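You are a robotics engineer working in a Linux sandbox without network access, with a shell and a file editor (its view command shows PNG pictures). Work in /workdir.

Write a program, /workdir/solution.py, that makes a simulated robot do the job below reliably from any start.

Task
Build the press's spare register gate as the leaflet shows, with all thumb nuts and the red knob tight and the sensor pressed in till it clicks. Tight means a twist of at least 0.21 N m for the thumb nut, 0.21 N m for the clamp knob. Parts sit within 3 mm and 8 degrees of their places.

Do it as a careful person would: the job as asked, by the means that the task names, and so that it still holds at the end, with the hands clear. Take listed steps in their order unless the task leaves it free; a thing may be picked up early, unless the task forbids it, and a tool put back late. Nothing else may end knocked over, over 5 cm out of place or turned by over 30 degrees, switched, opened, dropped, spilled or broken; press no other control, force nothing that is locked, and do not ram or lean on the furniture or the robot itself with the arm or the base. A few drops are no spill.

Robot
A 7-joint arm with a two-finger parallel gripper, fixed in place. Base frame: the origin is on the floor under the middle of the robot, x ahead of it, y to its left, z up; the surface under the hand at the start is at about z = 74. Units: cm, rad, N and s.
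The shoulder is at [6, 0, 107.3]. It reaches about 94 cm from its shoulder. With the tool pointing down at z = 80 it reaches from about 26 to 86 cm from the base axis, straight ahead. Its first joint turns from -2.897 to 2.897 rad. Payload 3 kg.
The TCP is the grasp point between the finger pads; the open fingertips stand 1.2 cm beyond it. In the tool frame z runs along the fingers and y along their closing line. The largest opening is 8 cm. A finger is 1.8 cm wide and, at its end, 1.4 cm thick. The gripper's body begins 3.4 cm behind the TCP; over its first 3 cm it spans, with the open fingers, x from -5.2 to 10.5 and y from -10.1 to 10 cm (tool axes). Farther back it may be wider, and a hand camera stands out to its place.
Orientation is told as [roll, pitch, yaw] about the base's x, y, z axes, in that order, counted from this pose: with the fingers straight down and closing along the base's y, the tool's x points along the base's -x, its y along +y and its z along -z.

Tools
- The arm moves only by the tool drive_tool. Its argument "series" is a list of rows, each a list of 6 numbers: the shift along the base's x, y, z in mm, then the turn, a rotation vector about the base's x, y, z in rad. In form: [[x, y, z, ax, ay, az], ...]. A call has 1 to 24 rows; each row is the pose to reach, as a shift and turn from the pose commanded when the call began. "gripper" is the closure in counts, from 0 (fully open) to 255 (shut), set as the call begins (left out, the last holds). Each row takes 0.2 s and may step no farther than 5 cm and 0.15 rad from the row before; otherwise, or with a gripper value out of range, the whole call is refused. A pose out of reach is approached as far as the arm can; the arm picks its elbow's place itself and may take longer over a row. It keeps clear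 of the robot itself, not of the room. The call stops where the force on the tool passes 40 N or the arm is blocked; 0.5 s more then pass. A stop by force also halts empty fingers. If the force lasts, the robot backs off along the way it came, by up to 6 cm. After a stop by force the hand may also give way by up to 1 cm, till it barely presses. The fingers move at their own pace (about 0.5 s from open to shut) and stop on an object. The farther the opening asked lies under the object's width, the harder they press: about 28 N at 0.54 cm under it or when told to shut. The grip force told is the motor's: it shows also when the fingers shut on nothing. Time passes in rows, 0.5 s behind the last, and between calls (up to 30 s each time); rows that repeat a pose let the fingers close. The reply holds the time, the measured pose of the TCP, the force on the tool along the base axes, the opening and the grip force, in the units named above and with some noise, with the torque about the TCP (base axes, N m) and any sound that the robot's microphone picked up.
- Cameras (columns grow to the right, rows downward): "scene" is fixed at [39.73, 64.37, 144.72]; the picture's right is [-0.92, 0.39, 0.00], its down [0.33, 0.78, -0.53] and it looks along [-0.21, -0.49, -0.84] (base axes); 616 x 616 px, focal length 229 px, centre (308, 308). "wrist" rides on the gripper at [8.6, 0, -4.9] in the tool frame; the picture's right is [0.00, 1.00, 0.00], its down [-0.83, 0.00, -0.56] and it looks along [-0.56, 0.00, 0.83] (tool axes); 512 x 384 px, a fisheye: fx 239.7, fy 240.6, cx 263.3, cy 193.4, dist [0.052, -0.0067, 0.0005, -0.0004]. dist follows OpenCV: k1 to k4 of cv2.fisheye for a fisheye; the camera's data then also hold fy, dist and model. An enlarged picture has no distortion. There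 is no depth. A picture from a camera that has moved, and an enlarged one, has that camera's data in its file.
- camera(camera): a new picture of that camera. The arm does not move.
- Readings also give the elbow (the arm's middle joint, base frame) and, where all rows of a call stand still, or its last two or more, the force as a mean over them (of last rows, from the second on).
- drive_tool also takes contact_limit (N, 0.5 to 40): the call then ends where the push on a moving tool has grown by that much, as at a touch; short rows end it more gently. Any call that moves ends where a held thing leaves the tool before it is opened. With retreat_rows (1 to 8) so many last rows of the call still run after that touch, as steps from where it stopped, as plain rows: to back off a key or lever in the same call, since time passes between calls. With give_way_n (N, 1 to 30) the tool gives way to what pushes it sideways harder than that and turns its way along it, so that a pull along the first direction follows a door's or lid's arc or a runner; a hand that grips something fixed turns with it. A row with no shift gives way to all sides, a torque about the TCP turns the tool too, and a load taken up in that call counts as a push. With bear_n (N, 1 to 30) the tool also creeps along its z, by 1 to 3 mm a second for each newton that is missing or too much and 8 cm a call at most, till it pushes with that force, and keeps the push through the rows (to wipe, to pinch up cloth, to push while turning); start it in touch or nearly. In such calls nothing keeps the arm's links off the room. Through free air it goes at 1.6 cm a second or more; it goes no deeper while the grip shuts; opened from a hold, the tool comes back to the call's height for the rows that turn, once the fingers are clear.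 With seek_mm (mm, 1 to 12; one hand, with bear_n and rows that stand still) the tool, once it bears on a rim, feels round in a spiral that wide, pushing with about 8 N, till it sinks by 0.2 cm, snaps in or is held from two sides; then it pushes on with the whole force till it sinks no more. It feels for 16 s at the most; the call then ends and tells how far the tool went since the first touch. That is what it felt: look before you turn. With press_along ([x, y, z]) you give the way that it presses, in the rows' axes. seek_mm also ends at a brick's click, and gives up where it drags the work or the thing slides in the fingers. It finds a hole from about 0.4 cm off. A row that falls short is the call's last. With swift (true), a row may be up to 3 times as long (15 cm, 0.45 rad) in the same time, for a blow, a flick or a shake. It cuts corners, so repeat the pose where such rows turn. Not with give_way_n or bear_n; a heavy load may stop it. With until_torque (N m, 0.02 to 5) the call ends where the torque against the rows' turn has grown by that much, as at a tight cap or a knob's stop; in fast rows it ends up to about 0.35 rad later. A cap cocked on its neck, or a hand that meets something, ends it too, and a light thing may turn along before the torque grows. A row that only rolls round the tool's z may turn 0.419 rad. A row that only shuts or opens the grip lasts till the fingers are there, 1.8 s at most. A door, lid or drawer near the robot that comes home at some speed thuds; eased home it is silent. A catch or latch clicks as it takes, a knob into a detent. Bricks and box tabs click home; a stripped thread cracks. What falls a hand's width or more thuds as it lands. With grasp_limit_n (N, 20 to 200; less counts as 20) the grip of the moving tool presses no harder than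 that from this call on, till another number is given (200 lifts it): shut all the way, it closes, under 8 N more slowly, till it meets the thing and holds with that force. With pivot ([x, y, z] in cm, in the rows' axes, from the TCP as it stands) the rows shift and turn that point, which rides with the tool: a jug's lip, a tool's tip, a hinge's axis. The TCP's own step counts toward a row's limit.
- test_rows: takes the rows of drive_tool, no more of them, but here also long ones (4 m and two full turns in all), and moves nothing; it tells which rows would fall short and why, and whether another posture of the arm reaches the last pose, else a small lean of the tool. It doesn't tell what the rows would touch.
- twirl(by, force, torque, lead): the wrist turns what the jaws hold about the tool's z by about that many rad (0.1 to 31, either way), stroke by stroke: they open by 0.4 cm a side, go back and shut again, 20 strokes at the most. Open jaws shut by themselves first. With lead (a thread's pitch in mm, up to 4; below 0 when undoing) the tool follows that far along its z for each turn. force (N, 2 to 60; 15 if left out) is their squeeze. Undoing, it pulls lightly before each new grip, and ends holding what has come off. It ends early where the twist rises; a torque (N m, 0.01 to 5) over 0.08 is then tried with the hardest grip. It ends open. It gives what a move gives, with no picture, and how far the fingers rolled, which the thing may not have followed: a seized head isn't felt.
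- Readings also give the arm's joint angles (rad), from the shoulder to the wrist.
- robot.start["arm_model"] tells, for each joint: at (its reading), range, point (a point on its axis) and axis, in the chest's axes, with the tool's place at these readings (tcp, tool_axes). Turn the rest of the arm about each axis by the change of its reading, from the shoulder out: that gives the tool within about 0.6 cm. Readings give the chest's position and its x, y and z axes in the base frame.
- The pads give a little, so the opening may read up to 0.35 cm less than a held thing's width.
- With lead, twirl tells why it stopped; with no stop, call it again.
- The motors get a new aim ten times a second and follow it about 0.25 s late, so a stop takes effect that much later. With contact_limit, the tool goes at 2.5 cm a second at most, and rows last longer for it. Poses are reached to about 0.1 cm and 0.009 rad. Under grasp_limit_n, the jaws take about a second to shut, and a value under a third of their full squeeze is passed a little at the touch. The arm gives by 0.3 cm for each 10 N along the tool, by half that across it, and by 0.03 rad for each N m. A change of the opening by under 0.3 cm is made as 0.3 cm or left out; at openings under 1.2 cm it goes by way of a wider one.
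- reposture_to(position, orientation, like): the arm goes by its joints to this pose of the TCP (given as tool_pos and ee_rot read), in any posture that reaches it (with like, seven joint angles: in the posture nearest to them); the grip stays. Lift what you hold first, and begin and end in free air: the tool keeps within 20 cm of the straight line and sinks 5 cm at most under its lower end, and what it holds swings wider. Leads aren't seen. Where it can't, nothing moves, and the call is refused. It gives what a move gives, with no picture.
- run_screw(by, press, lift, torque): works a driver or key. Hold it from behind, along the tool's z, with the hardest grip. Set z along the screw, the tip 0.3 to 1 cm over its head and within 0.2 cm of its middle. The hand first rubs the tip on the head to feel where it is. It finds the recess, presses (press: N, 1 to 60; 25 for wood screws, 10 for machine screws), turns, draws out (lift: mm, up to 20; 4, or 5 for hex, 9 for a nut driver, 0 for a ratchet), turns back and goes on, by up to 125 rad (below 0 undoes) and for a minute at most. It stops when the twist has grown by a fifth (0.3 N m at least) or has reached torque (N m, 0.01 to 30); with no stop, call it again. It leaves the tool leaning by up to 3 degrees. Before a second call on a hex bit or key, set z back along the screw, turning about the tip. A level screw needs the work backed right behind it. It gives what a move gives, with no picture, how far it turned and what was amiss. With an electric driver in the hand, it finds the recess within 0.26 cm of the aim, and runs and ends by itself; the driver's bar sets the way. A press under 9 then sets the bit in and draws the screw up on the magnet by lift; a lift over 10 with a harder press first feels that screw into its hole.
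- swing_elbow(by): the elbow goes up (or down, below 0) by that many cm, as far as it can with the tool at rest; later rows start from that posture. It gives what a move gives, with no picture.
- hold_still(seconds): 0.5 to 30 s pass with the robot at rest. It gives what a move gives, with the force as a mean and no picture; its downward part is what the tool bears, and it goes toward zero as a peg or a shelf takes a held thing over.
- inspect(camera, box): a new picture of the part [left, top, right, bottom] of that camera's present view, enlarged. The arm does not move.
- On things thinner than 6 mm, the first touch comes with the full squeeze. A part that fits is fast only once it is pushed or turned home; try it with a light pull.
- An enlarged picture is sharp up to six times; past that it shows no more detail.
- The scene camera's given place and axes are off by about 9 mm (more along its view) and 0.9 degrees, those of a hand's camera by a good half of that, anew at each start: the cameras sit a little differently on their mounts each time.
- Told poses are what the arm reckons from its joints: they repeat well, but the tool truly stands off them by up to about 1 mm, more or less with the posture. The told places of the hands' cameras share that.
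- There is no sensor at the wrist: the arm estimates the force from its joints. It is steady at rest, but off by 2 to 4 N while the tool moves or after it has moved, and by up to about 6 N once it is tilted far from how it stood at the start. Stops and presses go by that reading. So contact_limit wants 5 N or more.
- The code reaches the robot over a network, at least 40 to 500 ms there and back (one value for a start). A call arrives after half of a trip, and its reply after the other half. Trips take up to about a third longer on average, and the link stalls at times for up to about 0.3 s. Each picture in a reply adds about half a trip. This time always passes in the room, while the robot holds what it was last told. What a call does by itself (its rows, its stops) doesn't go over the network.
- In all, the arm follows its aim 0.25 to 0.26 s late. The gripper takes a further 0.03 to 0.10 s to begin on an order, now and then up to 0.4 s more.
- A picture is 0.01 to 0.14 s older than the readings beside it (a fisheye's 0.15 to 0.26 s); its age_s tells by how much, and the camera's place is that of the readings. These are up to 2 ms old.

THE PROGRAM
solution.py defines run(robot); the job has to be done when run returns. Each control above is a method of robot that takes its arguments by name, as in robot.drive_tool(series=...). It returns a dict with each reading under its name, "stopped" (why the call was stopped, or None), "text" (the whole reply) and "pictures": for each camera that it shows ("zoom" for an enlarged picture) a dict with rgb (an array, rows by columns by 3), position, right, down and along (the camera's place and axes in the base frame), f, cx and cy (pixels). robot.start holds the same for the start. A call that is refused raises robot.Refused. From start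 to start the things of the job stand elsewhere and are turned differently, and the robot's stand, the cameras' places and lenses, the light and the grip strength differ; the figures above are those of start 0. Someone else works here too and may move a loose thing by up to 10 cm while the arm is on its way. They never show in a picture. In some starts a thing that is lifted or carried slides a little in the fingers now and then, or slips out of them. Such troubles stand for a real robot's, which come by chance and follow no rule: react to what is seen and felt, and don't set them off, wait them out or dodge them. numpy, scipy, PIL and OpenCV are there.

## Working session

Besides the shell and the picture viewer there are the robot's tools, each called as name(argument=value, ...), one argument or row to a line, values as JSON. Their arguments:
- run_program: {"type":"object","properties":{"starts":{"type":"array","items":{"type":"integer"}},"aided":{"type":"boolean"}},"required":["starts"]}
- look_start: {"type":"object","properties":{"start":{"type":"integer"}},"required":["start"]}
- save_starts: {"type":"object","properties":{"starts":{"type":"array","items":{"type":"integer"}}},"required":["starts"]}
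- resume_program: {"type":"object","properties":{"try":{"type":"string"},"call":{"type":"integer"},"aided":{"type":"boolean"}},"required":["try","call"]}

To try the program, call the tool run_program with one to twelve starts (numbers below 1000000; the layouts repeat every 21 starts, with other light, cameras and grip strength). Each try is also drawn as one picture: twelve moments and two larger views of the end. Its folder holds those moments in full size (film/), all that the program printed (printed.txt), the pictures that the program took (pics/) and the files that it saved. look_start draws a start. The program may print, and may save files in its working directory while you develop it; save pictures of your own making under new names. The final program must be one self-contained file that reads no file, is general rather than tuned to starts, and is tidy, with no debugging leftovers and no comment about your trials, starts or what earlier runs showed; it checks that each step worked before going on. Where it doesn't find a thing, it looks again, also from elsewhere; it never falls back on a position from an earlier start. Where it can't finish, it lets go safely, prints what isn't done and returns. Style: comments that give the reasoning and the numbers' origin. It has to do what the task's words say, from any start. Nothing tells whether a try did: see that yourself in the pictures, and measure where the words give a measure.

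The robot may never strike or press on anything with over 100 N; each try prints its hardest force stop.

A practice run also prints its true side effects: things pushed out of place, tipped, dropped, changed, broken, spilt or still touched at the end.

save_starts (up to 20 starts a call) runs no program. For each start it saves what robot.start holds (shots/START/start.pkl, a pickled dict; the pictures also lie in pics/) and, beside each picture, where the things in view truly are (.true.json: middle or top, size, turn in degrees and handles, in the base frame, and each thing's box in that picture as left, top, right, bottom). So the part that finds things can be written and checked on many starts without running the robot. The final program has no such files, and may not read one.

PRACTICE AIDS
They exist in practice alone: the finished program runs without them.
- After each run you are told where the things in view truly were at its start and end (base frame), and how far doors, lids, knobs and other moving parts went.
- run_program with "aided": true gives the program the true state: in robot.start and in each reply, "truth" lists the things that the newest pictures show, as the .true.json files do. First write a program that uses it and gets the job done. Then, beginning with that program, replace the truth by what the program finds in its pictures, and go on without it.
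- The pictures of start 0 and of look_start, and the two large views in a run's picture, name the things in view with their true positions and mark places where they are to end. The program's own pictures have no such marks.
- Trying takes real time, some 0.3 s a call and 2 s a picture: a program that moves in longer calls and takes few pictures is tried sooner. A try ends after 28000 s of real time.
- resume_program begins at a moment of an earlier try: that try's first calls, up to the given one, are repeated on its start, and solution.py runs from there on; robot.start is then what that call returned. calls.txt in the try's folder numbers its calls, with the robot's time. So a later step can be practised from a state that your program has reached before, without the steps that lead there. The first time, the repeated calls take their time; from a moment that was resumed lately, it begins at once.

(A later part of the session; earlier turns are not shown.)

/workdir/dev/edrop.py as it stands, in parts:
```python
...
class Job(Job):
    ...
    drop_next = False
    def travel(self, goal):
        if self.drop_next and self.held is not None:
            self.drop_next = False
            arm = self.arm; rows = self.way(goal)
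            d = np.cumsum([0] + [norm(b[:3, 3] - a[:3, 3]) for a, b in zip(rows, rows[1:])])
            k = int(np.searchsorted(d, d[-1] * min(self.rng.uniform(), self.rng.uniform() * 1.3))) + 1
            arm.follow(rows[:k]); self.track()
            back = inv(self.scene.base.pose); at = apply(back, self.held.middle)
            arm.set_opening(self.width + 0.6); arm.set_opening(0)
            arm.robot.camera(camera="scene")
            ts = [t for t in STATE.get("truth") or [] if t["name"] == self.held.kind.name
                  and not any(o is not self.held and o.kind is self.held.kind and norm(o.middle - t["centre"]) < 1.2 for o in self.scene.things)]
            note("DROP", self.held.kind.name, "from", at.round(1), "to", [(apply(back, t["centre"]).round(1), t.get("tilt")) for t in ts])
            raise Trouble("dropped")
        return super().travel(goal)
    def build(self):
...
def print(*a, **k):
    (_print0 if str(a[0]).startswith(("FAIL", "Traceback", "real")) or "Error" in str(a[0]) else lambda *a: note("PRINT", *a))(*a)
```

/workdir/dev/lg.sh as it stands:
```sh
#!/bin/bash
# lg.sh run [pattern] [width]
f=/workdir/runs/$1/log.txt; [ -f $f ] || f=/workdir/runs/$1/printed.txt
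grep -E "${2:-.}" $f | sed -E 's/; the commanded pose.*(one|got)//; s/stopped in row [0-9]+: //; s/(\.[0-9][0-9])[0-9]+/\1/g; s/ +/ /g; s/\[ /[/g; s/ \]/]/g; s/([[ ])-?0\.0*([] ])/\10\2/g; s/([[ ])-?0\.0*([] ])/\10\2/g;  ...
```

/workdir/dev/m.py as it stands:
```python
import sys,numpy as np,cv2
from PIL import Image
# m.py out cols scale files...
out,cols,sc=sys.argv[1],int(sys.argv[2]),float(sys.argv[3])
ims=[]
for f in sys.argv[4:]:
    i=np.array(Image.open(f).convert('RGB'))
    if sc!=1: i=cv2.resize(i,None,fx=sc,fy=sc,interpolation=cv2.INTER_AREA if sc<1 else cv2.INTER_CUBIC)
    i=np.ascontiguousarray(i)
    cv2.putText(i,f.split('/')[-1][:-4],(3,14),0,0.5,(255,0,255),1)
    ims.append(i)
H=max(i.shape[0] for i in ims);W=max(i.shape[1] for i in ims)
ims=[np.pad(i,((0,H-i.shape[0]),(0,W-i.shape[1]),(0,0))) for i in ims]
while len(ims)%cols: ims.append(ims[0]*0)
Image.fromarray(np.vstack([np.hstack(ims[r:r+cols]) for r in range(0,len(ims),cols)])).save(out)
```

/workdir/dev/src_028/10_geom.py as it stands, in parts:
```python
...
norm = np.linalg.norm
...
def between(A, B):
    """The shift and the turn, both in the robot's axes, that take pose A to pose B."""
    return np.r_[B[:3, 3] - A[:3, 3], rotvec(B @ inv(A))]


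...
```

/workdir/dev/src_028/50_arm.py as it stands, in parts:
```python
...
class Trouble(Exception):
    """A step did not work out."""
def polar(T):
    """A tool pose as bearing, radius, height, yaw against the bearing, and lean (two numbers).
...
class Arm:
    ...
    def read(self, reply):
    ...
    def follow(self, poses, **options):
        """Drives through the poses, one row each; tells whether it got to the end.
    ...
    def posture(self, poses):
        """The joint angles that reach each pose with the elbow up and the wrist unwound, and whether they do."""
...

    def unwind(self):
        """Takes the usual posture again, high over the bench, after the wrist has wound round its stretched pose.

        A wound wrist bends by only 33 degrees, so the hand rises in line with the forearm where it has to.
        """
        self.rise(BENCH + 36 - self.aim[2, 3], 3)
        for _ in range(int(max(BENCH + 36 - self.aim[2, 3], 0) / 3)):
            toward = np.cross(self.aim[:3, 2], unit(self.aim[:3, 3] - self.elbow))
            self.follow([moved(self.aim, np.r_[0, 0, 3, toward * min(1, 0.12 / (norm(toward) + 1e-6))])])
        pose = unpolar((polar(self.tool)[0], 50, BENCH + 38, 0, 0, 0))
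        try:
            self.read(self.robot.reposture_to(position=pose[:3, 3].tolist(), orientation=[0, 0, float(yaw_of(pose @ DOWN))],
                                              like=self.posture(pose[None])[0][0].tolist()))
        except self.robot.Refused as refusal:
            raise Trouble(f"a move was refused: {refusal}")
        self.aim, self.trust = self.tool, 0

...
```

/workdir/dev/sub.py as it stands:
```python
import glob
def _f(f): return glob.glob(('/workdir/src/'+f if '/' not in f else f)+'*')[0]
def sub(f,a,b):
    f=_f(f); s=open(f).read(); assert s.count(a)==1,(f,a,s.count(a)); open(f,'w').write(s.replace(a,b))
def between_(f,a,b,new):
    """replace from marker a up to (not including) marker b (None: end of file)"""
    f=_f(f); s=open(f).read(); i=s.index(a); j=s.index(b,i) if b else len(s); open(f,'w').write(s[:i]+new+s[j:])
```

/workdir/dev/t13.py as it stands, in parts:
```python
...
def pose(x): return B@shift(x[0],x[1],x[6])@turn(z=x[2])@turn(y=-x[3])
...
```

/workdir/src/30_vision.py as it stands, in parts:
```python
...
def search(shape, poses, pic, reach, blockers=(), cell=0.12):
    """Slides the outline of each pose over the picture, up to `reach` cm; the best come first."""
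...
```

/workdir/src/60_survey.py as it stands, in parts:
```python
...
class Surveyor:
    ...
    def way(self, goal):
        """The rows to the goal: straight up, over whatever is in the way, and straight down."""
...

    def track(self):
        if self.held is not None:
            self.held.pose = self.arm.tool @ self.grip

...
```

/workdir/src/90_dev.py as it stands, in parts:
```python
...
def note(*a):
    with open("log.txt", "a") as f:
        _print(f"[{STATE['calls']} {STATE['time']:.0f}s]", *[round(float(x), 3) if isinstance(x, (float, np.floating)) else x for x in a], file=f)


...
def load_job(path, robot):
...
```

run_program(
  starts=[14,8,16,18,19,0],
  aided=true,
)

```text
start 14: the program ran to its end; ended at 4552 s after 1707 calls; force stops 0; side effects: none; picture: runs/030_start14/film.png
truly, at the start (base frame, cm): drive roller middle [3.8, 68.8, 76.6], turned 44.0 degrees; pinch roller middle [-0.4, 73.1, 76.6], turned 44.0 degrees; bridge bar middle [7.1, 60.7, 74.6], turned 43.0 degrees; head stop bar middle [16.3, 57.8, 74.7], turned 38.0 degrees; stop finger middle [52.7, 34.9, 76.6], turned -48.0 degrees; stop finger middle [56.5, 30.8, 76.6], turned -48.0 degrees; stop finger middle [60.3, 26.6, 76.6], turned -48.0 degrees; stop finger middle [64.0, 22.5, 76.6], turned -48.0 degrees; bearing block middle [26.9, 44.8, 76.8], turned 166.0 degrees; pinch spring middle [65.3, 39.9, 75.0], turned 66.0 degrees; bearing block middle [34.6, 37.1, 76.8], turned 126.0 degrees; pinch spring middle [47.9, 15.2, 75.0], turned 7.0 degrees; side guide middle [27.6, 22.6, 74.7], turned -137.0 degrees; jogger pad middle [61.6, 34.0, 75.1], turned 57.0 degrees; clamp knob middle [50.8, 42.0, 74.8], turned -39.0 degrees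; sheet sensor middle [40.9, 15.9, 75.1], turned 51.0 degrees
truly, at the end (base frame, cm): drive roller middle [30.0, 44.2, 76.4], turned -45.0 degrees; pinch roller middle [30.1, 44.2, 78.8], turned -45.0 degrees; bridge bar middle [28.7, 42.8, 85.3], turned 135.0 degrees; head stop bar middle [34.8, 49.1, 76.7], turned 135.0 degrees; stop finger middle [52.4, 34.7, 76.6], turned -48.0 degrees; stop finger middle [39.4, 45.8, 79.4], turned -46.0 degrees; stop finger middle [39.0, 44.8, 78.0], turned -45.0 degrees; stop finger middle [36.2, 47.7, 78.0], turned -45.0 degrees; bearing block middle [22.4, 51.9, 81.6], turned 135.0 degrees; pinch spring middle [37.7, 36.5, 83.8], turned 118.0 degrees; bearing block middle [37.8, 36.5, 81.6], turned 135.0 degrees; pinch spring middle [22.4, 51.9, 83.8], turned -38.0 degrees; side guide middle [32.4, 30.5, 78.3], turned -45.0 degrees; jogger pad middle [16.3, 46.6, 78.7], turned -44.0 degrees; clamp knob middle [30.8, 28.8, 80.4], turned -56.0 degrees; sheet sensor middle [27.3, 41.4, 85.5], turned -59.0 degrees
FAIL left bar nut
FAIL stop finger 3
FAIL stop finger 4
FAIL right bridge nut
FAIL sheet sensor
real 5517s

start 8: the program ran to its end; ended at 538 s after 166 calls; force stops 0; side effects: none; picture: runs/030_start8/film.png
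truly, at the start (base frame, cm): drive roller middle [8.2, 66.6, 76.6], turned 49.0 degrees; pinch roller middle [3.7, 70.5, 76.6], turned 49.0 degrees; bridge bar middle [18.4, 64.4, 74.6], turned 44.0 degrees; head stop bar middle [19.8, 53.3, 74.7], turned 46.0 degrees; stop finger middle [58.7, 35.8, 76.6], turned -32.0 degrees; stop finger middle [63.5, 32.8, 76.6], turned -32.0 degrees; stop finger middle [68.2, 29.8, 76.6], turned -32.0 degrees; stop finger middle [73.0, 26.8, 76.6], turned -32.0 degrees; bearing block middle [52.5, 49.1, 76.2], turned -140.0 degrees; pinch spring middle [60.6, 10.0, 75.0], turned -93.0 degrees; bearing block middle [40.4, 22.8, 76.2], turned 22.0 degrees; pinch spring middle [36.0, 16.5, 75.0], turned 40.0 degrees; side guide middle [56.6, 21.0, 74.7], turned 42.0 degrees; jogger pad middle [56.3, 1.5, 75.1], turned 57.0 degrees; clamp knob middle [52.8, 13.6, 74.8], turned -150.0 degrees; sheet sensor middle [47.3, 25.9, 75.1], turned 0.0 degrees
truly, at the end (base frame, cm): drive roller middle [8.2, 66.6, 76.6], turned 49.0 degrees; pinch roller middle [3.7, 70.5, 76.6], turned 49.0 degrees; bridge bar middle [18.4, 64.4, 74.6], turned 44.0 degrees; head stop bar middle [45.3, 58.5, 75.4], turned -60.0 degrees; stop finger middle [58.7, 35.8, 76.6], turned -32.0 degrees; stop finger middle [63.5, 32.8, 76.6], turned -32.0 degrees; stop finger middle [68.2, 29.8, 76.6], turned -32.0 degrees; stop finger middle [73.0, 26.8, 76.6], turned -32.0 degrees; bearing block middle [52.5, 49.1, 76.2], turned -148.0 degrees; pinch spring middle [60.6, 10.0, 75.0], turned -93.0 degrees; bearing block middle [40.4, 22.8, 76.2], turned 22.0 degrees; side guide middle [56.6, 21.0, 74.7], turned 42.0 degrees; jogger pad middle [56.3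, 1.5, 75.1], turned 57.0 degrees; clamp knob middle [52.8, 13.6, 74.8], turned -150.0 degrees; sheet sensor middle [47.3, 25.9, 75.1], turned 0.0 degrees; thumb nut middle [34.5, 25.1, 74.8], turned -87.0 degrees
FAIL head stop bar
real 684s

start 16: the program ran to its end; ended at 7176 s after 2160 calls; force stops 1, the hardest at 40 N; side effects: none; picture: runs/030_start16/film.png
truly, at the start (base frame, cm): drive roller middle [48.9, 57.7, 76.6], turned -2.0 degrees; pinch roller middle [49.1, 63.7, 76.6], turned -2.0 degrees; bridge bar middle [52.1, 47.0, 74.6], turned 0.0 degrees; head stop bar middle [43.9, 38.9, 74.7], turned -173.0 degrees; stop finger middle [65.5, -3.4, 76.6], turned -95.0 degrees; stop finger middle [65.0, -9.0, 76.6], turned -95.0 degrees; stop finger middle [64.5, -14.6, 76.6], turned -95.0 degrees; stop finger middle [64.1, -20.1, 76.6], turned -95.0 degrees; bearing block middle [36.2, 27.9, 76.2], turned 100.0 degrees; pinch spring middle [42.7, -7.7, 75.0], turned 128.0 degrees; bearing block middle [34.5, -30.2, 76.2], turned 64.0 degrees; pinch spring middle [71.0, 24.0, 75.0], turned -138.0 degrees; side guide middle [35.0, 2.4, 74.7], turned 1.0 degrees; jogger pad middle [44.8, -1.8, 75.1], turned 123.0 degrees; clamp knob middle [49.4, -15.5, 74.8], turned 63.0 degrees; sheet sensor middle [60.4, 0.8, 75.1], turned -94.0 degrees
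truly, at the end (base frame, cm): drive roller middle [52.5, 19.9, 76.4], turned -90.0 degrees; pinch roller middle [52.5, 20.0, 78.8], turned -90.0 degrees; bridge bar middle [52.4, 44.8, 74.6], turned -7.0 degrees; head stop bar middle [59.3, 19.9, 76.7], turned 90.0 degrees; stop finger middle [59.2, 13.9, 78.0], turned -90.0 degrees; stop finger middle [59.3, 17.9, 78.0], turned -90.0 degrees; stop finger middle [64.5, -14.6, 76.6], turned -95.0 degrees; stop finger middle [32.6, 43.3, 74.4], turned 89.0 degrees; bearing block middle [52.5, 30.9, 81.6], turned 0.0 degrees; pinch spring middle [56.9, 11.2, 77.3], turned -27.0 degrees; bearing block middle [55.7, 12.8, 76.9], turned 105.0 degrees; pinch spring middle [72.4, 24.0, 75.0], turned -156.0 degrees; side guide middle [35.0, 2.4, 74.7], turned 1.0 degrees; jogger pad middle [44.8, -1.8, 75.1], turned 123.0 degrees; clamp knob middle [49.4, -15.5, 74.8], turned 63.0 degrees; sheet sensor middle [60.4, 0.8, 75.1], turned -94.0 degrees
FAIL stop finger 3
FAIL stop finger 4
FAIL right block
FAIL left spring
FAIL bridge bar
real 8112s

start 18: the program ran to its end; ended at 7880 s after 2693 calls; force stops 0; side effects: none; picture: runs/030_start18/film.png
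truly, at the start (base frame, cm): drive roller middle [53.2, 60.7, 76.6], turned -5.0 degrees; pinch roller middle [53.7, 66.7, 76.6], turned -5.0 degrees; bridge bar middle [55.4, 52.7, 74.6], turned 1.0 degrees; head stop bar middle [54.9, 45.3, 74.7], turned 5.0 degrees; stop finger middle [63.1, 1.9, 76.6], turned -90.0 degrees; stop finger middle [63.1, -3.7, 76.6], turned -90.0 degrees; stop finger middle [63.1, -9.3, 76.6], turned -90.0 degrees; stop finger middle [63.1, -14.9, 76.6], turned -90.0 degrees; bearing block middle [70.1, -6.9, 76.2], turned -11.0 degrees; pinch spring middle [32.8, 12.5, 75.0], turned -12.0 degrees; bearing block middle [42.3, -13.2, 76.2], turned -35.0 degrees; pinch spring middle [37.2, 0.5, 75.0], turned -106.0 degrees; side guide middle [34.2, -20.5, 74.7], turned 101.0 degrees; jogger pad middle [37.3, -13.3, 75.1], turned -40.0 degrees; clamp knob middle [67.0, 24.3, 74.8], turned 152.0 degrees; sheet sensor middle [39.9, 2.8, 75.1], turned 86.0 degrees
truly, at the end (base frame, cm): drive roller middle [52.5, 25.1, 76.4], turned -90.0 degrees; pinch roller middle [52.5, 25.0, 78.8], turned -90.0 degrees; bridge bar middle [50.6, 25.1, 85.5], turned -90.0 degrees; head stop bar middle [59.2, 24.9, 76.7], turned 90.0 degrees; stop finger middle [59.2, 19.0, 78.0], turned -90.0 degrees; stop finger middle [59.3, 26.9, 78.0], turned -90.0 degrees; stop finger middle [63.1, -9.3, 76.6], turned -90.0 degrees; stop finger middle [59.3, 22.9, 78.0], turned -90.0 degrees; side guide middle [44.4, 13.6, 78.3], turned 90.0 degrees; jogger pad middle [44.4, 36.4, 78.7], turned -90.0 degrees; clamp knob middle [42.2, 13.6, 79.8], turned -42.0 degrees; sheet sensor middle [48.8, 25.1, 85.9], turned 122.0 degrees; thumb nut middle [59.2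, 14.2, 78.9], turned 133.0 degrees; thumb nut middle [38.5, 51.0, 74.8], turned -23.0 degrees; thumb nut middle [52.6, 38.1, 86.9], turned 1.0 degrees; thumb nut middle [59.2, 35.8, 78.9], turned 2.0 degrees
FAIL stop finger 4
FAIL left bridge nut
FAIL right bridge nut
FAIL clamp knob
real 7978s

start 19: the program ran to its end; ended at 5752 s after 2282 calls; force stops 5, the hardest at 42 N; side effects: gate nut2 on the floor; picture: runs/030_start19/film.png
truly, at the start (base frame, cm): drive roller middle [-0.1, 73.6, 76.6], turned 47.0 degrees; pinch roller middle [-4.5, 77.7, 76.6], turned 47.0 degrees; bridge bar middle [12.8, 74.8, 74.6], turned 48.0 degrees; head stop bar middle [13.4, 63.4, 74.7], turned 52.0 degrees; stop finger middle [55.7, 42.9, 76.6], turned -48.0 degrees; stop finger middle [59.5, 38.7, 76.6], turned -48.0 degrees; stop finger middle [63.2, 34.5, 76.6], turned -48.0 degrees; stop finger middle [66.9, 30.3, 76.6], turned -48.0 degrees; bearing block middle [38.3, 46.5, 76.8], turned 129.0 degrees; pinch spring middle [37.6, 32.6, 75.0], turned 6.0 degrees; bearing block middle [30.9, 26.4, 76.2], turned -21.0 degrees; pinch spring middle [48.5, 23.4, 75.0], turned 16.0 degrees; side guide middle [50.4, 51.4, 74.7], turned 147.0 degrees; jogger pad middle [52.7, 14.4, 75.1], turned 43.0 degrees; clamp knob middle [26.6, 30.4, 74.8], turned -165.0 degrees; sheet sensor middle [38.9, 16.1, 75.1], turned 112.0 degrees
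truly, at the end (base frame, cm): drive roller middle [30.0, 51.3, 76.4], turned -45.0 degrees; pinch roller middle [30.1, 51.3, 78.8], turned -45.0 degrees; bridge bar middle [28.6, 49.9, 85.3], turned -45.0 degrees; head stop bar middle [34.8, 56.0, 76.7], turned -45.0 degrees; stop finger middle [36.2, 54.6, 78.0], turned -45.0 degrees; stop finger middle [39.0, 51.8, 78.0], turned -45.0 degrees; stop finger middle [33.4, 57.4, 78.0], turned -45.0 degrees; stop finger middle [30.5, 60.3, 78.0], turned -45.0 degrees; bearing block middle [22.4, 58.9, 81.6], turned 135.0 degrees; pinch spring middle [37.8, 43.6, 83.8], turned -99.0 degrees; bearing block middle [37.8, 43.6, 81.6], turned -135.0 degrees; pinch spring middle [22.3, 59.0, 83.8], turned 120.0 degrees; side guide middle [50.4, 51.4, 74.7], turned 147.0 degrees; jogger pad middle [44.2, 25.7, 75.1], turned 90.0 degrees; clamp knob middle [30.8, 35.9, 80.4], turned 145.0 degrees; sheet sensor middle [27.3, 48.6, 85.6], turned -14.0 degrees
FAIL right bridge nut
FAIL sheet sensor
FAIL jogger pad
FAIL side guide
real 5863s

start 0: the program ran to its end; ended at 755 s after 311 calls; force stops 0; side effects: none; picture: runs/030_start0/film.png
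truly, at the start (base frame, cm): drive roller middle [12.2, 78.8, 76.6], turned 38.0 degrees; pinch roller middle [8.5, 83.5, 76.6], turned 38.0 degrees; bridge bar middle [15.6, 69.2, 74.6], turned 46.0 degrees; head stop bar middle [24.2, 66.4, 74.7], turned 50.0 degrees; stop finger middle [61.7, 41.8, 76.6], turned -51.0 degrees; stop finger middle [65.2, 37.5, 76.6], turned -51.0 degrees; stop finger middle [68.7, 33.1, 76.6], turned -51.0 degrees; stop finger middle [72.2, 28.8, 76.6], turned -51.0 degrees; bearing block middle [73.8, 51.4, 76.2], turned -135.0 degrees; pinch spring middle [52.4, 20.3, 75.0], turned -118.0 degrees; bearing block middle [51.5, 25.5, 76.2], turned -133.0 degrees; pinch spring middle [63.9, 47.6, 75.0], turned -110.0 degrees; side guide middle [23.4, 38.6, 74.7], turned 129.0 degrees; jogger pad middle [34.4, 26.4, 75.1], turned 46.0 degrees; clamp knob middle [49.6, 15.3, 74.8], turned -62.0 degrees; sheet sensor middle [74.7, 40.8, 75.1], turned 176.0 degrees
truly, at the end (base frame, cm): drive roller middle [39.7, 51.9, 75.8], turned -45.0 degrees; pinch roller middle [8.5, 83.5, 76.6], turned 38.0 degrees; bridge bar middle [15.6, 69.2, 74.6], turned 46.0 degrees; head stop bar middle [42.0, 56.0, 76.7], turned -45.0 degrees; stop finger middle [46.2, 51.7, 78.0], turned -45.0 degrees; stop finger middle [43.4, 54.5, 78.0], turned -45.0 degrees; stop finger middle [40.6, 57.4, 78.0], turned -45.0 degrees; stop finger middle [37.7, 60.2, 78.0], turned -45.0 degrees; bearing block middle [73.8, 51.4, 76.2], turned -135.0 degrees; pinch spring middle [52.4, 20.3, 75.0], turned -118.0 degrees; bearing block middle [51.5, 25.5, 76.2], turned -133.0 degrees; pinch spring middle [63.9, 47.6, 75.0], turned -110.0 degrees; side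 guide middle [23.4, 38.6, 74.7], turned 129.0 degrees; jogger pad middle [34.4, 26.4, 75.1], turned 46.0 degrees; clamp knob middle [49.6, 15.3, 74.8], turned -62.0 degrees; sheet sensor middle [74.7, 40.8, 75.1], turned 176.0 degrees
FAIL drive roller
real 996s
```

```bash
cd /workdir && cat > dev/t32.py <<'E'
import re,sys,glob
for r in sys.argv[1:]:
  for f in sorted(glob.glob(f'runs/{r}*/log.txt')):
    blocks=re.split(r'(?m)^(?=\[\d+ \d+s\] =====)',open(f).read())[1:]
    for i,b in enumerate(blocks):
        L=b.splitlines(); c0=int(L[0][1:].split()[0]); c1=int(L[-1][1:].split()[0]); name=re.search(r'===== (.*) real',L[0]).group(1)
        d=[l for l in L if ' DROP ' in l]; pr=[l for l in L if ' PRINT ' in l and 'heard' not in l and 'dropped' not in l and 'Not done' not in l and 'is built' not in l]
        if not d and not pr: continue
        s=''
        if d:
            s=d[0].split('from')[1]; s=re.sub(r'array\(|\)|,|\(','',s); s=re.sub(r' +',' ',s).replace('[ ','[').replace(' ]',']')
        code=lambda l:'lost' if 'in sight' in l else 'noway' if 'no way' in l else 'notwhere' if 'not where' in l else 'nohold' if 'get hold' in l else 'slip' if 'slipped' in l or 'left the tool' in l else l.split(':',1)[-1].strip()[-28:]
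        print(f.split('/')[1][9:],c0,name[:14],s,'+%d'%(c1-c0),'v%d'%b.count(' verify '),'s%d'%b.count(' shoved '),','.join(map(code,pr)))
E
python dev/t32.py 030
```

```text
0 26 head stop bar  [5.3 7.9 15.5] to [[13.5 11.2 0.7] 180] +38 v0 s0 
0 64 left bar nut  [6.7 10.8 8.6] to [] +22 v0 s0 
0 130 stop finger 2  [10.3 -26. 7.1] to [[10.3 -26. 3.8] 0] +39 v0 s0 
0 186 stop finger 4  [10.7 -33.4 7.] to [[6.6 1.8 5.7] 0 [8.9 -40.7 2.6] 0] +39 v0 s0 
0 225 drive roller  [1.7 5.5 16.] to [[2.2 -1.4 1.8] 83] +86 v4 s0 noway,noway,noway,noway,25s] PRINT FAIL drive roller,[311 755s] PRINT real 996s
14 33 head stop bar  [22.5 -20.5 28.7] to [[21.9 -18.5 1.8] 5] +146 v4 s0 
14 179 left bar nut  [6.7 -19.6 6.9] to [] +206 v11 s0 nohold,nohold,nohold,nohold,76s] PRINT FAIL left bar nut
14 422 stop finger 2  [7.8 -5.5 9.5] to [[9.3 -22.5 2.7] 11 [7.8 -5.6 5.5] 0] +48 v1 s0 
14 470 stop finger 3  +94 v4 s1 nohold,noway,notwhere,nohold,nohold,6s] PRINT FAIL stop finger 3
14 565 stop finger 4  +242 v20 s0 noway,notwhere,noway,notwhere,noway,9s] PRINT FAIL stop finger 4
14 808 drive roller  [-0.5 33. 6.2] to [[-0.5 33. 2.2] 14] +47 v1 s0 
14 855 pinch roller  [0.9 35. 6.2] to [[0.8 32.9 1.6] 74] +47 v1 s0 
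14 902 left block  [-2.3 -25.2 7.2] to [[-2.3 -25.3 2.3] 0] +41 v0 s0 
14 967 left spring  [16.6 -9.8 17.3] to [[17.8 -8.7 0.9] 90] +47 v1 s0 
14 1014 right spring  +75 v0 s0 nohold,nohold
14 1089 bridge bar  [-1.8 15.7 15.4] to [[5.3 28.6 0.7] 180] +39 v0 s0 
14 1161 right bridge n  +80 v5 s0 noway,noway,noway,noway,noway, PRINT FAIL right bridge nut
14 1242 sheet sensor  +391 v0 s0 the sensor did not go home,lost,lost,lost,lost,27s] PRINT FAIL sheet sensor
14 1687 clamp knob  +20 v0 s0 1707 4552s] PRINT real 5517s
16 57 head stop bar  [-7.9 18.4 9.4] to [[-8. 19. 0.7] 0] +39 v0 s0 
16 96 left bar nut  [5.1 -12. 15.4] to [] +249 v16 s0 
16 400 stop finger 3  [8.3 -1.1 9.4] to [[11.9 -34.6 2.6] 0 [16.6 2.7 0.5] 90] +919 v51 s0 e so that it could be put in,e so that it could be put in,e so that it could be put in,notwhere,8s] PRINT FAIL stop finger 3
16 1320 stop finger 4  +87 v6 s0 noway,notwhere,noway,notwhere,notwhere,2s] PRINT FAIL stop finger 4
16 1427 pinch roller  [-1.9 40.2 6.2] to [[-2. 40.2 3.4] 11] +47 v1 s0 
16 1474 left block  [4.3 -11.5 15.1] to [[3.2 -7.2 2.9] 46] +381 v33 s0 
16 1855 right block  +93 v4 s0 noway,here it should: out of reach,here it should: out of reach,here it should: out of reach,here it should: out of reach,609s] PRINT FAIL right block
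16 1949 left spring  [-0.3 -9.5 15.9] to [[4.4 -8.8 3.3] 48] +92 v2 s0 here it should: out of reach,here it should: out of reach,here it should: out of reach,here it should: out of reach,833s] PRINT FAIL left spring
16 2042 bridge bar  [-0.1 24.9 10.9] to [[-0.1 24.8 0.6] 0] +118 v5 s0 here it should: out of reach,here it should: out of reach,here it should: out of reach,here it should: out of reach,7173s] PRINT FAIL bridge bar,2160 7176s] PRINT real 8112s
18 33 head stop bar  [5.9 7.7 15.5] to [[1.9 7.7 3.2] 83] +66 v1 s0 slip
18 99 left bar nut  [0.9 -31.7 5.8] to [] +40 v0 s0 
18 139 right bar nut  [0.7 -20.9 7.4] to [] +414 v34 s0 here it should: out of reach,here it should: out of reach
18 553 stop finger 1  [6.8 -5.9 7.9] to [[6.7 -5.9 4.1] 0 [10.6 -34.2 2.6] 0] +112 v7 s0 
18 699 stop finger 4  +70 v4 s0 noway,noway,noway,noway,noway,9s] PRINT FAIL stop finger 4
18 787 pinch roller  [3.9 27.4 10.] to [[4. 27.8 2.5] 37] +47 v1 s0 
18 872 left spring  [-12.2 -5.8 6.7] to [[-12.3 -5.7 4.6] 0] +38 v0 s0 
18 946 left bridge nu  [-3.9 -31.2 5.8] to [] +367 v14 s0 thumb nut is not in its seat,b nut lies badly in the hand,b nut lies badly in the hand,b nut lies badly in the hand,] PRINT FAIL left bridge nut
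18 1315 right bridge n  +656 v52 s1 noway,noway,lost,notwhere,notwhere, PRINT FAIL right bridge nut
18 1972 sheet sensor  +91 v0 s0 slip,slip
18 2063 jogger pad  [-4.8 -21.9 7.3] to [[-4.8 -21.8 1.1] 0] +38 v0 s0 
18 2119 clamp knob  +574 v21 s0 lamp knob is not in its seat,lost,lost,lost,lost,7874s] PRINT FAIL clamp knob,2693 7880s] PRINT real 7978s
19 65 left bar nut  [1.2 -17.2 15.2] to [] +40 v0 s0 
19 243 right block  [0.1 -10.9 17.] to [[-0.6 -6.3 6.7] 102] +222 v11 s0 
19 465 left spring  [-3.4 -10.1 13.5] to [[-3.2 -10.1 4.6] 0] +62 v1 s0 
19 527 right spring  [-3.1 -10.1 12.7] to [[-2.5 -10.2 4.5] 27] +107 v5 s0 
19 634 bridge bar  [4.2 24. 10.8] to [[4.4 24. 0.6] 0] +39 v0 s0 
19 673 left bridge nu  [-12.8 4.4 9.7] to [] +276 v16 s0 notwhere
19 949 right bridge n  +811 v57 s0 lost,lost,lost,lost,notwhere, PRINT FAIL right bridge nut
19 1761 sheet sensor  +373 v0 s0 et sensor is not in its seat,here it should: out of reach,here it should: out of reach,here it should: out of reach,here it should: out of reach,04s] PRINT FAIL sheet sensor
19 2135 jogger pad  +111 v0 s0 pose is now the measured one,pose is now the measured one,pose is now the measured one,pose is now the measured one,pose is now the measured one,5689s] PRINT FAIL jogger pad
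19 2248 side guide  +13 v0 s0 here it should: out of reach,here it should: out of reach,here it should: out of reach,here it should: out of reach,here it should: out of reach,5723s] PRINT FAIL side guide
19 2262 clamp knob  +20 v0 s0 2282 5752s] PRINT real 5863s
8 26 head stop bar  [4.5 4.9 15.6] to [[15.8 4.3 1.4] 90] +140 v8 s4 notwhere,notwhere,notwhere,notwhere,3s] PRINT FAIL head stop bar,[166 538s] PRINT real 684s
```

```bash
cd /workdir && for r in 16 18 19; do echo == $r; dev/lg.sh 030_start$r "joints|unwind|STOP|out of reach" 170 | grep -v "held thing" | awk '{k=$2 $3 $4 $5 $6; if(k!=p) print; p=k}' | head -14; done
```

```text
== 16
513 joints [.55 .03 -.01 2.69 -1.86 .08 -1.1] [.71 39.70 86.39 2.77 0 .45]
582 joints [.93 .33 .02 2.30 -1.60 .62 -.75] [.87 54.83 85.64 2.27 0 .78]
783 STOP the force on the tool passed its limit at 40 N (the readings are from after the stop)
884 joints [.19 .03 .35 2.69 -1.86 .09 -1.10] [.71 39.80 86.39 2.77 0 .45]
1034 joints [.25 .41 .80 2.37 -1.70 .90 -.72] [.92 52.33 85.64 2.21 0 .78]
1075 joints [.51 .33 .53 2.37 -1.63 .79 -.72] [.92 52.33 85.64 2.21 0 .78]
1306 joints [.36 .36 .70 2.37 -1.67 .85 -.71] [.93 52.21 85.64 2.21 0 .78]
1651 joints [-.79 -.20 1.6 2.99 .09 -.24 -2.68] [.66 38.45 86.89 2.77 0 .45]
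1896 PRINT right block: the arm did not get where it should: out of reach
1996 PRINT left spring: the arm did not get where it should: out of reach
2097 PRINT bridge bar: the arm did not get where it should: out of reach
== 18
186 PRINT right bar nut: the arm did not get where it should: out of reach
1451 joints [.45 .03 -.34 2.69 -1.79 .07 -1.16] [.27 40.35 86.88 2.77 0 .45]
1562 joints [2.26 -.21 -2.10 2.77 .38 -.05 -.88] [.15 43.77 85.37 .45 0 -.35]
1720 joints [1.26 .14 -.69 2.84 .87 -.25 -3.34] [.27 40.93 86.88 2.77 0 .45]
1883 joints [1.59 .15 -1.08 2.90 .53 -.23 -3.06] [.27 40.50 86.88 2.77 0 .45]
2040 joints [2.37 .05 -2.29 2.82 -1.91 .57 -.45] [-.04 37.12 85.63 2.4 0 .78]
== 19
425 joints [1.92 .44 -.53 2.28 -1.30 -.27 1.29] [1.59 56.24 86.12 -.02 0 -.52]
1226 joints [.31 .24 .96 2.56 -1.64 .26 -1.39] [1.42 46.19 86.95 2.78 0 .45]
1240 joints [-.04 .20 .78 2.55 -1.60 .22 -1.40] [.88 46.56 86.95 2.78 0 .45]
1581 joints [-.69 -.27 2.13 2.70 -.42 -.14 -2.30] [1.45 47.40 86.95 2.78 0 .45]
1649 joints [-1.24 -.25 2.25 2.74 .19 -.16 -2.79] [.88 46.56 86.95 2.78 0 .45]
1786 joints [-.11 .50 1.13 2.66 -.11 -.38 -.62] [1.15 52.51 91.83 .41 0 -.77]
1885 PRINT sheet sensor: the arm did not get where it should: out of reach
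2145 STOP the force on the tool passed its limit at 42 N (the readings are from after the stop)
2172 joints [2.53 -.78 -2.09 2.45 -1.71 .71 1.82] [.59 45.79 77.84 -.59 0 -.26]
2193 STOP the force on the tool passed its limit at 40 N (the readings are from after the stop)
2196 joints [2.39 -1.02 -1.96 2.46 -1.82 .94 1.78] [.59 45.86 77.79 -.59 0 -.27]
2217 STOP the force on the tool passed its limit at 41 N (the readings are from after the stop)
2220 joints [2.39 -1.03 -1.96 2.46 -1.82 .95 1.78] [.59 45.82 77.78 -.59 0 -.27]
2241 STOP the force on the tool passed its limit at 40 N (the readings are from after the stop)
```

```bash
cd /workdir && dev/lg.sh 030_start16 . 150 | awk '$1>=1855 && $1<=1925' | head -22; sed -n '1890,1900p' runs/030_start16/calls.txt | cut -c1-200; python - <<'E'
exec(open('/workdir/dev/st.py').read())
for f in ['030_start16/state1949','030_start16/state2042','030_start19/state2135','030_start19/state2248']:
    j=load_job(f'runs/{f}.pkl',None); a=j.arm; print(f,np.array(a.joints),polar(a.tool),a.elbow,a.stopped)
print(a.limits.T)
E
dev/lg.sh 030_start19 . 150 | awk '$1>=1775 && $1<=1890' | grep -v "found\|gone" | head -20
```

```text
1855 sits left block .80 .68 [.02 .04 .03] [-.01 0 0] T[-.04 0 -.05] 0
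1855 ===== right block real 7369s
1855 PRINT right block: no way was found to take the bearing block
1864 maybe thumb nut .41
1873 verify thumb nut [2.20 -14.28 1.29] [2.55 -12.13 3.21] [-.72 .68 .07] .41 
1873 maybe thumb nut .35
1881 verify thumb nut [-1.62 -16.26 .79] [-1.75 -16.60 .78] [0 0 -1.] .24 
1881 maybe thumb nut .23
1889 verify thumb nut [8.55 -7.17 3.30] [9.27 -6.97 3.28] [0 1. 0] .11 
1896 PRINT right block: the arm did not get where it should: out of reach
1904 maybe thumb nut .19
1911 verify thumb nut [-.27 -14.39 1.29] [1.40 -14.26 1.31] [0 1. 0] .36 
1918 PRINT right block: the arm did not get where it should: out of reach
1890 6482.5 s drive_tool
1891 6482.7 s inspect
1892 6485.2 s drive_tool
1893 6485.4 s inspect
1894 6488.3 s drive_tool
1895 6488.6 s inspect
1896 6491.5 s drive_tool
1897 6492.6 s drive_tool
1898 6493.7 s drive_tool
1899 6497.1 s drive_tool
1900 6497.4 s inspect
030_start16/state1949 [-2.855 -1.234  1.677  0.843  1.079  2.133 -0.391] [ -0.238  66.73  102.93    0.007  -0.003   0.445] [37.2, 0.69, 116.89] None
030_start16/state2042 [-2.861 -1.244  1.653  0.836  1.108  2.15  -0.384] [ -0.24   66.715 102.99   -0.003   0.      0.449] [37.29, 0.51, 116.8] None
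030_start19/state2135 [ 2.857  0.695 -1.644  2.208  0.876  1.368  0.377] [ 1.434 48.686 99.1   -1.043 -0.002  0.248] [-10.68, 13.4, 131.99] None
030_start19/state2248 [ 2.325 -1.    -1.864  2.499 -1.742  0.97   1.738] [ 0.595 45.844 80.92  -0.598  0.004 -0.272] [30.81, -14.91, 122.38] None
[[-2.862 -1.728 -2.862  0.105 -2.862 -0.576 -3.648]
 [ 2.862  1.728  2.862  3.037  2.862  3.124  2.077]]
1775 plan sheet sensor 2.31 [41.21 22.89 75.12] pitch 45.0 False
1778 far .81 [.23 0 -.01 0 0 0]
1780 near .80 [.23 -.01 -.01 0 0 0] low -.01 T[.05 -.07 -.01] 91
1781 down None [.03 -.02 .03 0 0 0] [-.1 2.4 2.6]
1782 shut 2.08 2.2 [0 2.4 2.6] 26.5
1784 in hand .59 [.02 0 .01] 0 2.08 T[-.02 -.07 -.02] 91
1786 joints [-.11 .50 1.13 2.66 -.11 -.38 -.62] [1.15 52.51 91.83 .41 0 -.77]
1787 in hand .73 [0 .02 -.01] .01 2.08 T[.09 .04 -.11] 1
1788 carrier .88 [-.05 .09 0] [0 0 0]
1790 lowered False [0 0 2.17 0 0 0] [1.3 -.4 -1.2]
1791 in hand .69 [-.02 .01 0] 0 2.08 T[.13 .05 -.08] 1
1792 sought it [-.04 -.38 -.56 .01 -.02 -.02] [1.8 1.2 1.]
1795 sits sheet sensor .46 .85 [-.08 .06 -.28] [0 -.01 0] T[.14 -.13 -.01] 8
1801 sits sheet sensor .59 .67 [-.19 -.26 -.35] [.01 0 0] T[.25 .19 .06] 8
1801 PRINT sheet sensor: the sheet sensor is not in its seat
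1810 sits sheet sensor .57 .67 [-.15 -.32 -.36] [.02 0 0] T[.21 .25 .07] 8
1885 PRINT sheet sensor: the arm did not get where it should: out of reach
```

```bash
cd /workdir && python - <<'E'
exec(open('/workdir/dev/st.py').read())
D=[]
for f in sorted(glob.glob('runs/029*/state*.pkl')+glob.glob('runs/025*/state*.pkl')):
    j=load_job(f,None); a=j.arm; q=np.array(a.joints)
    if not q.any() or not hasattr(a,'at'): continue
    n,ok=a.posture(a.tool[None]); D.append(q-n[0])
D=np.abs(D); print(len(D)); print(np.percentile(D,[50,90,97,100],axis=0))
for r in ('030_start16','030_start19','030_start18'):
  out=[]
  for f in sorted(glob.glob(f'runs/{r}/state*.pkl'),key=lambda f:int(f.split('state')[1][:-4])):
    j=load_job(f,None); a=j.arm; q=np.array(a.joints); n,ok=a.posture(a.tool[None]); out.append('%.1f/%.1f'%tuple((q-n[0])[[2,4]]))
  print(r,' '.join(out))
E
```

```text
148
[[0.594 0.086 0.581 0.021 0.491 0.064 0.32 ]
 [1.014 0.267 1.057 0.055 0.857 0.206 0.529]
 [1.584 0.639 1.805 0.083 1.094 0.338 0.699]
 [2.754 1.123 2.812 0.137 2.121 0.635 1.49 ]]
030_start16 0.5/-0.3 0.3/-0.3 0.8/-0.9 0.0/-0.0 -0.2/0.1 -0.1/0.1 1.2/-0.8 1.3/-0.8 0.7/-0.8 0.9/-0.8 2.1/0.7 1.7/1.1 1.7/1.1
030_start19 0.6/-0.4 0.3/-0.2 0.4/-0.4 0.4/-0.4 0.2/-0.2 0.2/-0.2 0.2/-0.2 0.2/-0.2 0.3/-0.3 0.3/-0.3 0.3/-0.3 0.8/-0.3 0.7/-0.5 0.6/-0.3 0.3/-0.1 0.3/-0.2 0.8/0.3 -1.7/0.6 -1.5/-1.0 -1.6/-1.0
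030_start18 -0.6/-0.1 -0.6/0.6 -2.1/-1.1 0.0/-0.0 -0.0/0.0 -0.1/0.1 -0.1/0.1 0.7/-0.7 0.3/-0.3 0.3/-0.3 0.4/-0.4 0.3/-0.1 -0.1/0.0 -0.1/0.0 0.1/-0.0 -0.1/0.1 -2.0/0.5 -1.9/-0.4 -0.5/1.0 -2.1/-0.8
```

```bash
cd /workdir && cat > /tmp/ed3.py <<'E'
exec(open('dev/sub.py').read())
between_('60','    def travel(self','    def track(','''    def travel(self, goal):
        arm = self.arm
        if arm.wound() > (1.2 if self.held is None else 2.0):
            note("unwind first", np.array(arm.joints))  # DEV
            arm.unwind()
        there = arm.follow(self.way(goal))
        if not arm.stopped and (not there or (abs(arm.joints[4]) > 1.9 and arm.joints[5] < 0)):
            note("unwind", there, np.array(arm.joints), polar(goal))  # DEV
            arm.unwind()
            arm.follow(self.way(goal))
        self.track()
        if norm(between(arm.tool, goal)) > 0.5:
            raise Trouble(f"the arm did not get where it should: {arm.stopped or 'out of reach'}")

''')
sub('50','''    def unwind(self):
        """Takes the usual posture again, high over the bench, after the wrist has wound round its stretched pose.
''','''    def wound(self):
        """How far (rad) the shoulder has wandered from its usual posture, as it does over many moves."""
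        return np.abs(self.joints - self.posture(self.tool[None])[0][0])[:3].max()

    def unwind(self):
        """Takes the usual posture again, high over the bench.
''')
E
python /tmp/ed3.py; dev/lg.sh 030_start18 "PRINT|plan|found|gone|maybe|verify|DROP|=====|shoved" 120 | awk '$1>=553 && $1<=770' | grep -v maybe | head -30; echo;  dev/lg.sh 030_start16 "PRINT|plan|found|gone|verify|DROP|=====|shoved|far" 120 | awk '$1>=400 && $1<=700' | grep -v "verify thumb" | head -30
```

```text
553 ===== stop finger 1 real 1881s
553 plan stop finger .03 [63.06 1.82 76.56] pitch .01 False
566 DROP stop finger from [6.8 -5.9 7.9] to [(array([6.7, -5.9, 4.1]), 0), (array([10.6, -34.2, 2.6]), 0)]
566 PRINT stop finger 1: dropped
589 verify thumb nut [1.46 -15.40 1.29] [2.42 -13.43 3.28] [.99 -.03 0] .39 
598 verify thumb nut [19.51 -19.34 1.30] [20.25 -19.96 1.29] [0 1. 0] .01 
619 verify thumb nut [10.39 -34.38 3.19] [10.64 -34.45 3.27] [0 1. 0] .13 
634 verify thumb nut [8.52 -7.19 1.30] [8.51 -7.96 1.29] [0 1. 0] .18 
642 verify thumb nut [8.55 8.06 3.31] [7.34 5.99 5.01] [.11 .95 .28] .29 
650 verify thumb nut [8.55 5.55 3.31] [9.41 5.28 3.37] [0 1. 0] .07 
665 verify thumb nut [.80 -21.67 .77] [.58 -21.66 1.15] [-.49 .52 .69] .70 
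665 ===== stop finger 2 real 2217s
665 plan stop finger .03 [63.00 -14.80 76.62] pitch .02 False
682 ===== stop finger 3 real 2252s
682 plan stop finger .03 [63.05 -3.79 76.57] pitch .02 False
699 ===== stop finger 4 real 2279s
699 PRINT stop finger 4: no way was found to take the stop finger
716 verify stop finger [-5.65 43.38 .87] [-7.08 43.47 .86] [-.14 -.98 .08] .63 T[13.8 -41.48 3.2] 0
716 PRINT stop finger 4: no way was found to take the stop finger
734 verify stop finger [-6.44 43.35 .86] [-6.12 43.37 .81] [-.14 -.98 .08] .54 T[12.84 -41.38 3.25] 0
734 PRINT stop finger 4: no way was found to take the stop finger
751 verify stop finger [-6.88 43.24 .81] [-5.17 43.27 .62] [-.24 -.96 0] .68 T[11.88 -41.28 3.43] 0
751 PRINT stop finger 4: no way was found to take the stop finger
769 verify stop finger [-5.17 43.27 .62] [-5.72 43.30 .65] [-.24 -.96 0] .51 T[12.44 -41.31 3.41] 0
769 PRINT stop finger 4: no way was found to take the stop finger
769 PRINT FAIL stop finger 4
770 ===== drive roller real 2723s
770 plan drive roller .75 [53.22 60.60 76.54] pitch .02 False

400 ===== stop finger 3 real 1443s
400 plan stop finger .03 [64.04 -20.24 76.58] pitch .01 False
403 far .96 [.02 .04 -.02 0 0 0]
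413 DROP stop finger from [8.3 -1.1 9.4] to [(array([11.9, -34.6, 2.6]), 0), (array([16.6, 2.7, .5]), 90)]
413 PRINT stop finger 3: dropped
421 gone pinch spring .07
421 found pinch spring [19.97 3.96 .02] [0 0 1.] .92
454 verify stop finger [16.61 2.65 .40] [16.62 2.60 .43] [0 1. 0] .86 T[-.05 .11 .02] 90
567 plan stop finger 3.19 [69.14 22.59 74.37] pitch .02 [40.48 41.93 74.36]
570 far .97 [.04 -.05 -.07 0 0 0]
579 set down the force on the tool changed by as much as was asked [.01 -.05 .07 0 0 0]
581 plan stop finger 5.76 [42.48 41.93 74.36] pitch 45.0 [42.48 41.93 73.96]
584 far .94 [-.03 -.12 -.03 0 0 0]
596 plan stop finger .05 [42.48 41.93 75.96] pitch 0 False
599 far .02 [-.08 .24 0 0 0 -.01]
607 verify stop finger [-10.00 22. 2.] [-11.01 20.94 .46] [0 1. 0] .75 T[-.08 .03 -.03] 90
607 plan stop finger 1.54 [41.47 40.87 74.42] pitch .43 [39.06 43.34 74.36]
610 far .34 [-.02 0 -.03 0 0 0]
619 set down the force on the tool changed by as much as was asked [.02 -.03 .07 0 0 0]
621 plan stop finger 5.74 [40.48 41.93 74.36] pitch 45.0 [40.48 41.93 73.96]
624 far .94 [.04 -.03 -.02 0 0 0]
636 plan stop finger .05 [40.48 41.93 75.96] pitch 0 False
639 far .01 [-.11 .21 0 0 0 0]
646 verify stop finger [-12.00 22. 2.] [-13.07 20.90 .45] [0 1. 0] .63 T[-.12 .06 -.02] 90
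646 plan stop finger 1.48 [39.41 40.83 74.42] pitch .47 [36.48 41.92 74.37]
649 far .35 [-.06 0 -.03 0 0 0]
658 set down the force on the tool changed by as much as was asked [-.03 -.01 .18 0 0 0]
660 plan stop finger 5.71 [38.48 41.92 74.37] pitch 45.0 [38.48 41.92 73.97]
663 far .94 [.05 .01 -.03 0 0 0]
673 set down the force on the tool changed by as much as was asked [.02 .01 -.01 0 0 0]
```

```bash
cd /workdir && dev/lg.sh 030_start18 "(found|gone|verify) stop finger" 120 | head -5; dev/lg.sh 030_start18 "verify thumb" 120 | awk '$1<560' | awk '{print $1,$4,$5,$6,"->",$7,$8,$9,$10,$11,$12,$13}' | head -12; dev/lg.sh 030_start18 . 130 | awk '$1>=946 && $1<=1315' | grep -v "maybe\|verify thumb\|carrier\|down\|shut" | head -32
```

```text
244 gone stop finger .16
267 verify stop finger [-2.87 10.84 7.60] [-2.27 9.71 7.64] [0 1. 0] .17 T[12.84 -32.72 -4.99] 0
275 verify stop finger [6.40 14.91 1.60] [5.89 14.55 1.60] [-1. 0 0] .29 T[4.67 -37.54 1.05] 0
283 verify stop finger [1.13 -22.07 1.99] [.79 -22.46 1.99] [0 0 1.] .25 T[9.84 -.53 .65] 0
323 verify stop finger [.86 14.64 2.60] [2.21 14.74 2.60] [0 0 1.] .33 T[8.35 -37.74 .05] 0
169 nut [1.14 -22.27 -> .79] [1.15 -22.03 .76] [0 0 1.]
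177 nut [-1.76 -16.16 -> .79] [-1.66 -16.46 .87] [0 0 -1.]
185 nut [-4.29 -15.09 -> 1.28] [-4.92 -15.27 1.22] [0 1. 0]
203 nut [3.95 -6.04 -> 2.79] [4.49 -6.34 2.79] [0 0 -1.]
211 nut [-11.80 -22.00 -> 1.28] [-11.41 -21.77 1.22] [0 1. 0]
220 nut [7.14 -13.61 -> 2.8] [6.10 -13.75 2.82] [0 0 1.]
251 nut [13.42 -35.29 -> 1.29] [13.60 -36.45 1.26] [0 1. 0]
259 nut [10.12 -34.27 -> 2.59] [10.47 -34.32 3.02] [-.59 -.79 .12]
298 nut [8.59 6.53 -> 3.31] [7.64 8.43 5.38] [.13 .97 .18]
306 nut [8.59 2.33 -> 3.30] [9.14 2.49 3.20] [0 1. 0]
314 nut [8.56 1.14 -> 1.30] [8.48 1.06 1.29] [0 1. 0]
354 nut [1.35 -22.24 -> 1.29] [.60 -21.81 1.27] [0 1. 0]
946 sits bridge bar .90 .83 [0 .02 -.02] [0 0 0] T[-.01 -.03 .07] 0
946 ===== left bridge nut real 3142s
946 plan thumb nut .92 [35.38 -4.73 74.78] pitch 15.00 [46.45 -9.09 73.96]
949 far .75 [0 .04 .01 0 0 0]
951 near .72 [.01 .04 .07 0 0 0] low .11 
955 in hand .79 [.01 -.01 0] 0 2.72 
957 in hand .78 [0 0 0] 0 2.72 
960 plan thumb nut .42 [46.45 -9.09 74.76] pitch 0 False
963 far .76 [-.01 0 .02 0 0 0]
965 near .80 [-.03 0 .07 0 0 0] low .09 
969 in hand .78 [.01 -.01 -.02] 0 2.72 
973 DROP thumb nut from [-3.9 -31.2 5.8] to []
973 PRINT left bridge nut: dropped
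981 found thumb nut [-.04 -29.27 -.02] [0 0 1.] .75
981 plan thumb nut .36 [52.41 -4.37 74.74] pitch 0 False
984 far .69 [.31 -.13 -.02 0 0 0]
986 near .68 [.31 -.13 -.16 0 0 0] low -.17 
990 in hand .52 [0 0 0] -.05 2.66 
992 in hand .65 [0 0 .02] -.02 2.66 
995 lowered True [.11 -.02 .07 0 0 0] [-.2 .2 1.7]
999 sits left bridge nut .58 .64 [0 .02 -.40] [0 0 0] 
1005 sits left bridge nut .71 .88 [.03 .01 -.45] [0 0 0] 
1005 PRINT left bridge nut: the thumb nut is not in its seat
1014 sits left bridge nut .70 .84 [.04 0 -.42] [0 0 0] 
1179 plan thumb nut 2.55 [53.06 3.23 75.11] pitch 16.06 [46.45 -9.09 73.96]
1182 far .72 [.03 .02 .02 0 0 -.03]
1184 near .87 [.05 .03 .01 0 0 -.03] low -.03 
1188 in hand .75 [-.01 -.01 .01] 0 2.66 
1191 in hand .67 [-.03 0 .02] 0 2.66 
1194 plan thumb nut .42 [46.45 -9.09 74.76] pitch 0 False
1197 far .71 [.20 .64 .03 0 0 0]
1197 plan thumb nut .42 [46.65 -8.45 74.80] pitch 0 False
```

```bash
cd /workdir && python dev/m.py view/a.png 1 0.6 runs/030_start18/v169_verify.jpg runs/030_start18/v665_verify.jpg runs/030_start18/v716_verify.jpg runs/030_start18/v589_verify.jpg; grep -E "^\[(169|354) " runs/030_start18/log.txt | grep verify | cut -c1-140
```

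```text
[169 374s] verify thumb nut [  1.145 -22.27    0.798] [  1.157 -22.033   0.762] [ 0. -0.  1.] 0.299 
[354 1015s] verify thumb nut [  1.352 -22.241   1.294] [  0.602 -21.816   1.27 ] [-0.  1.  0.] 0.354 
```

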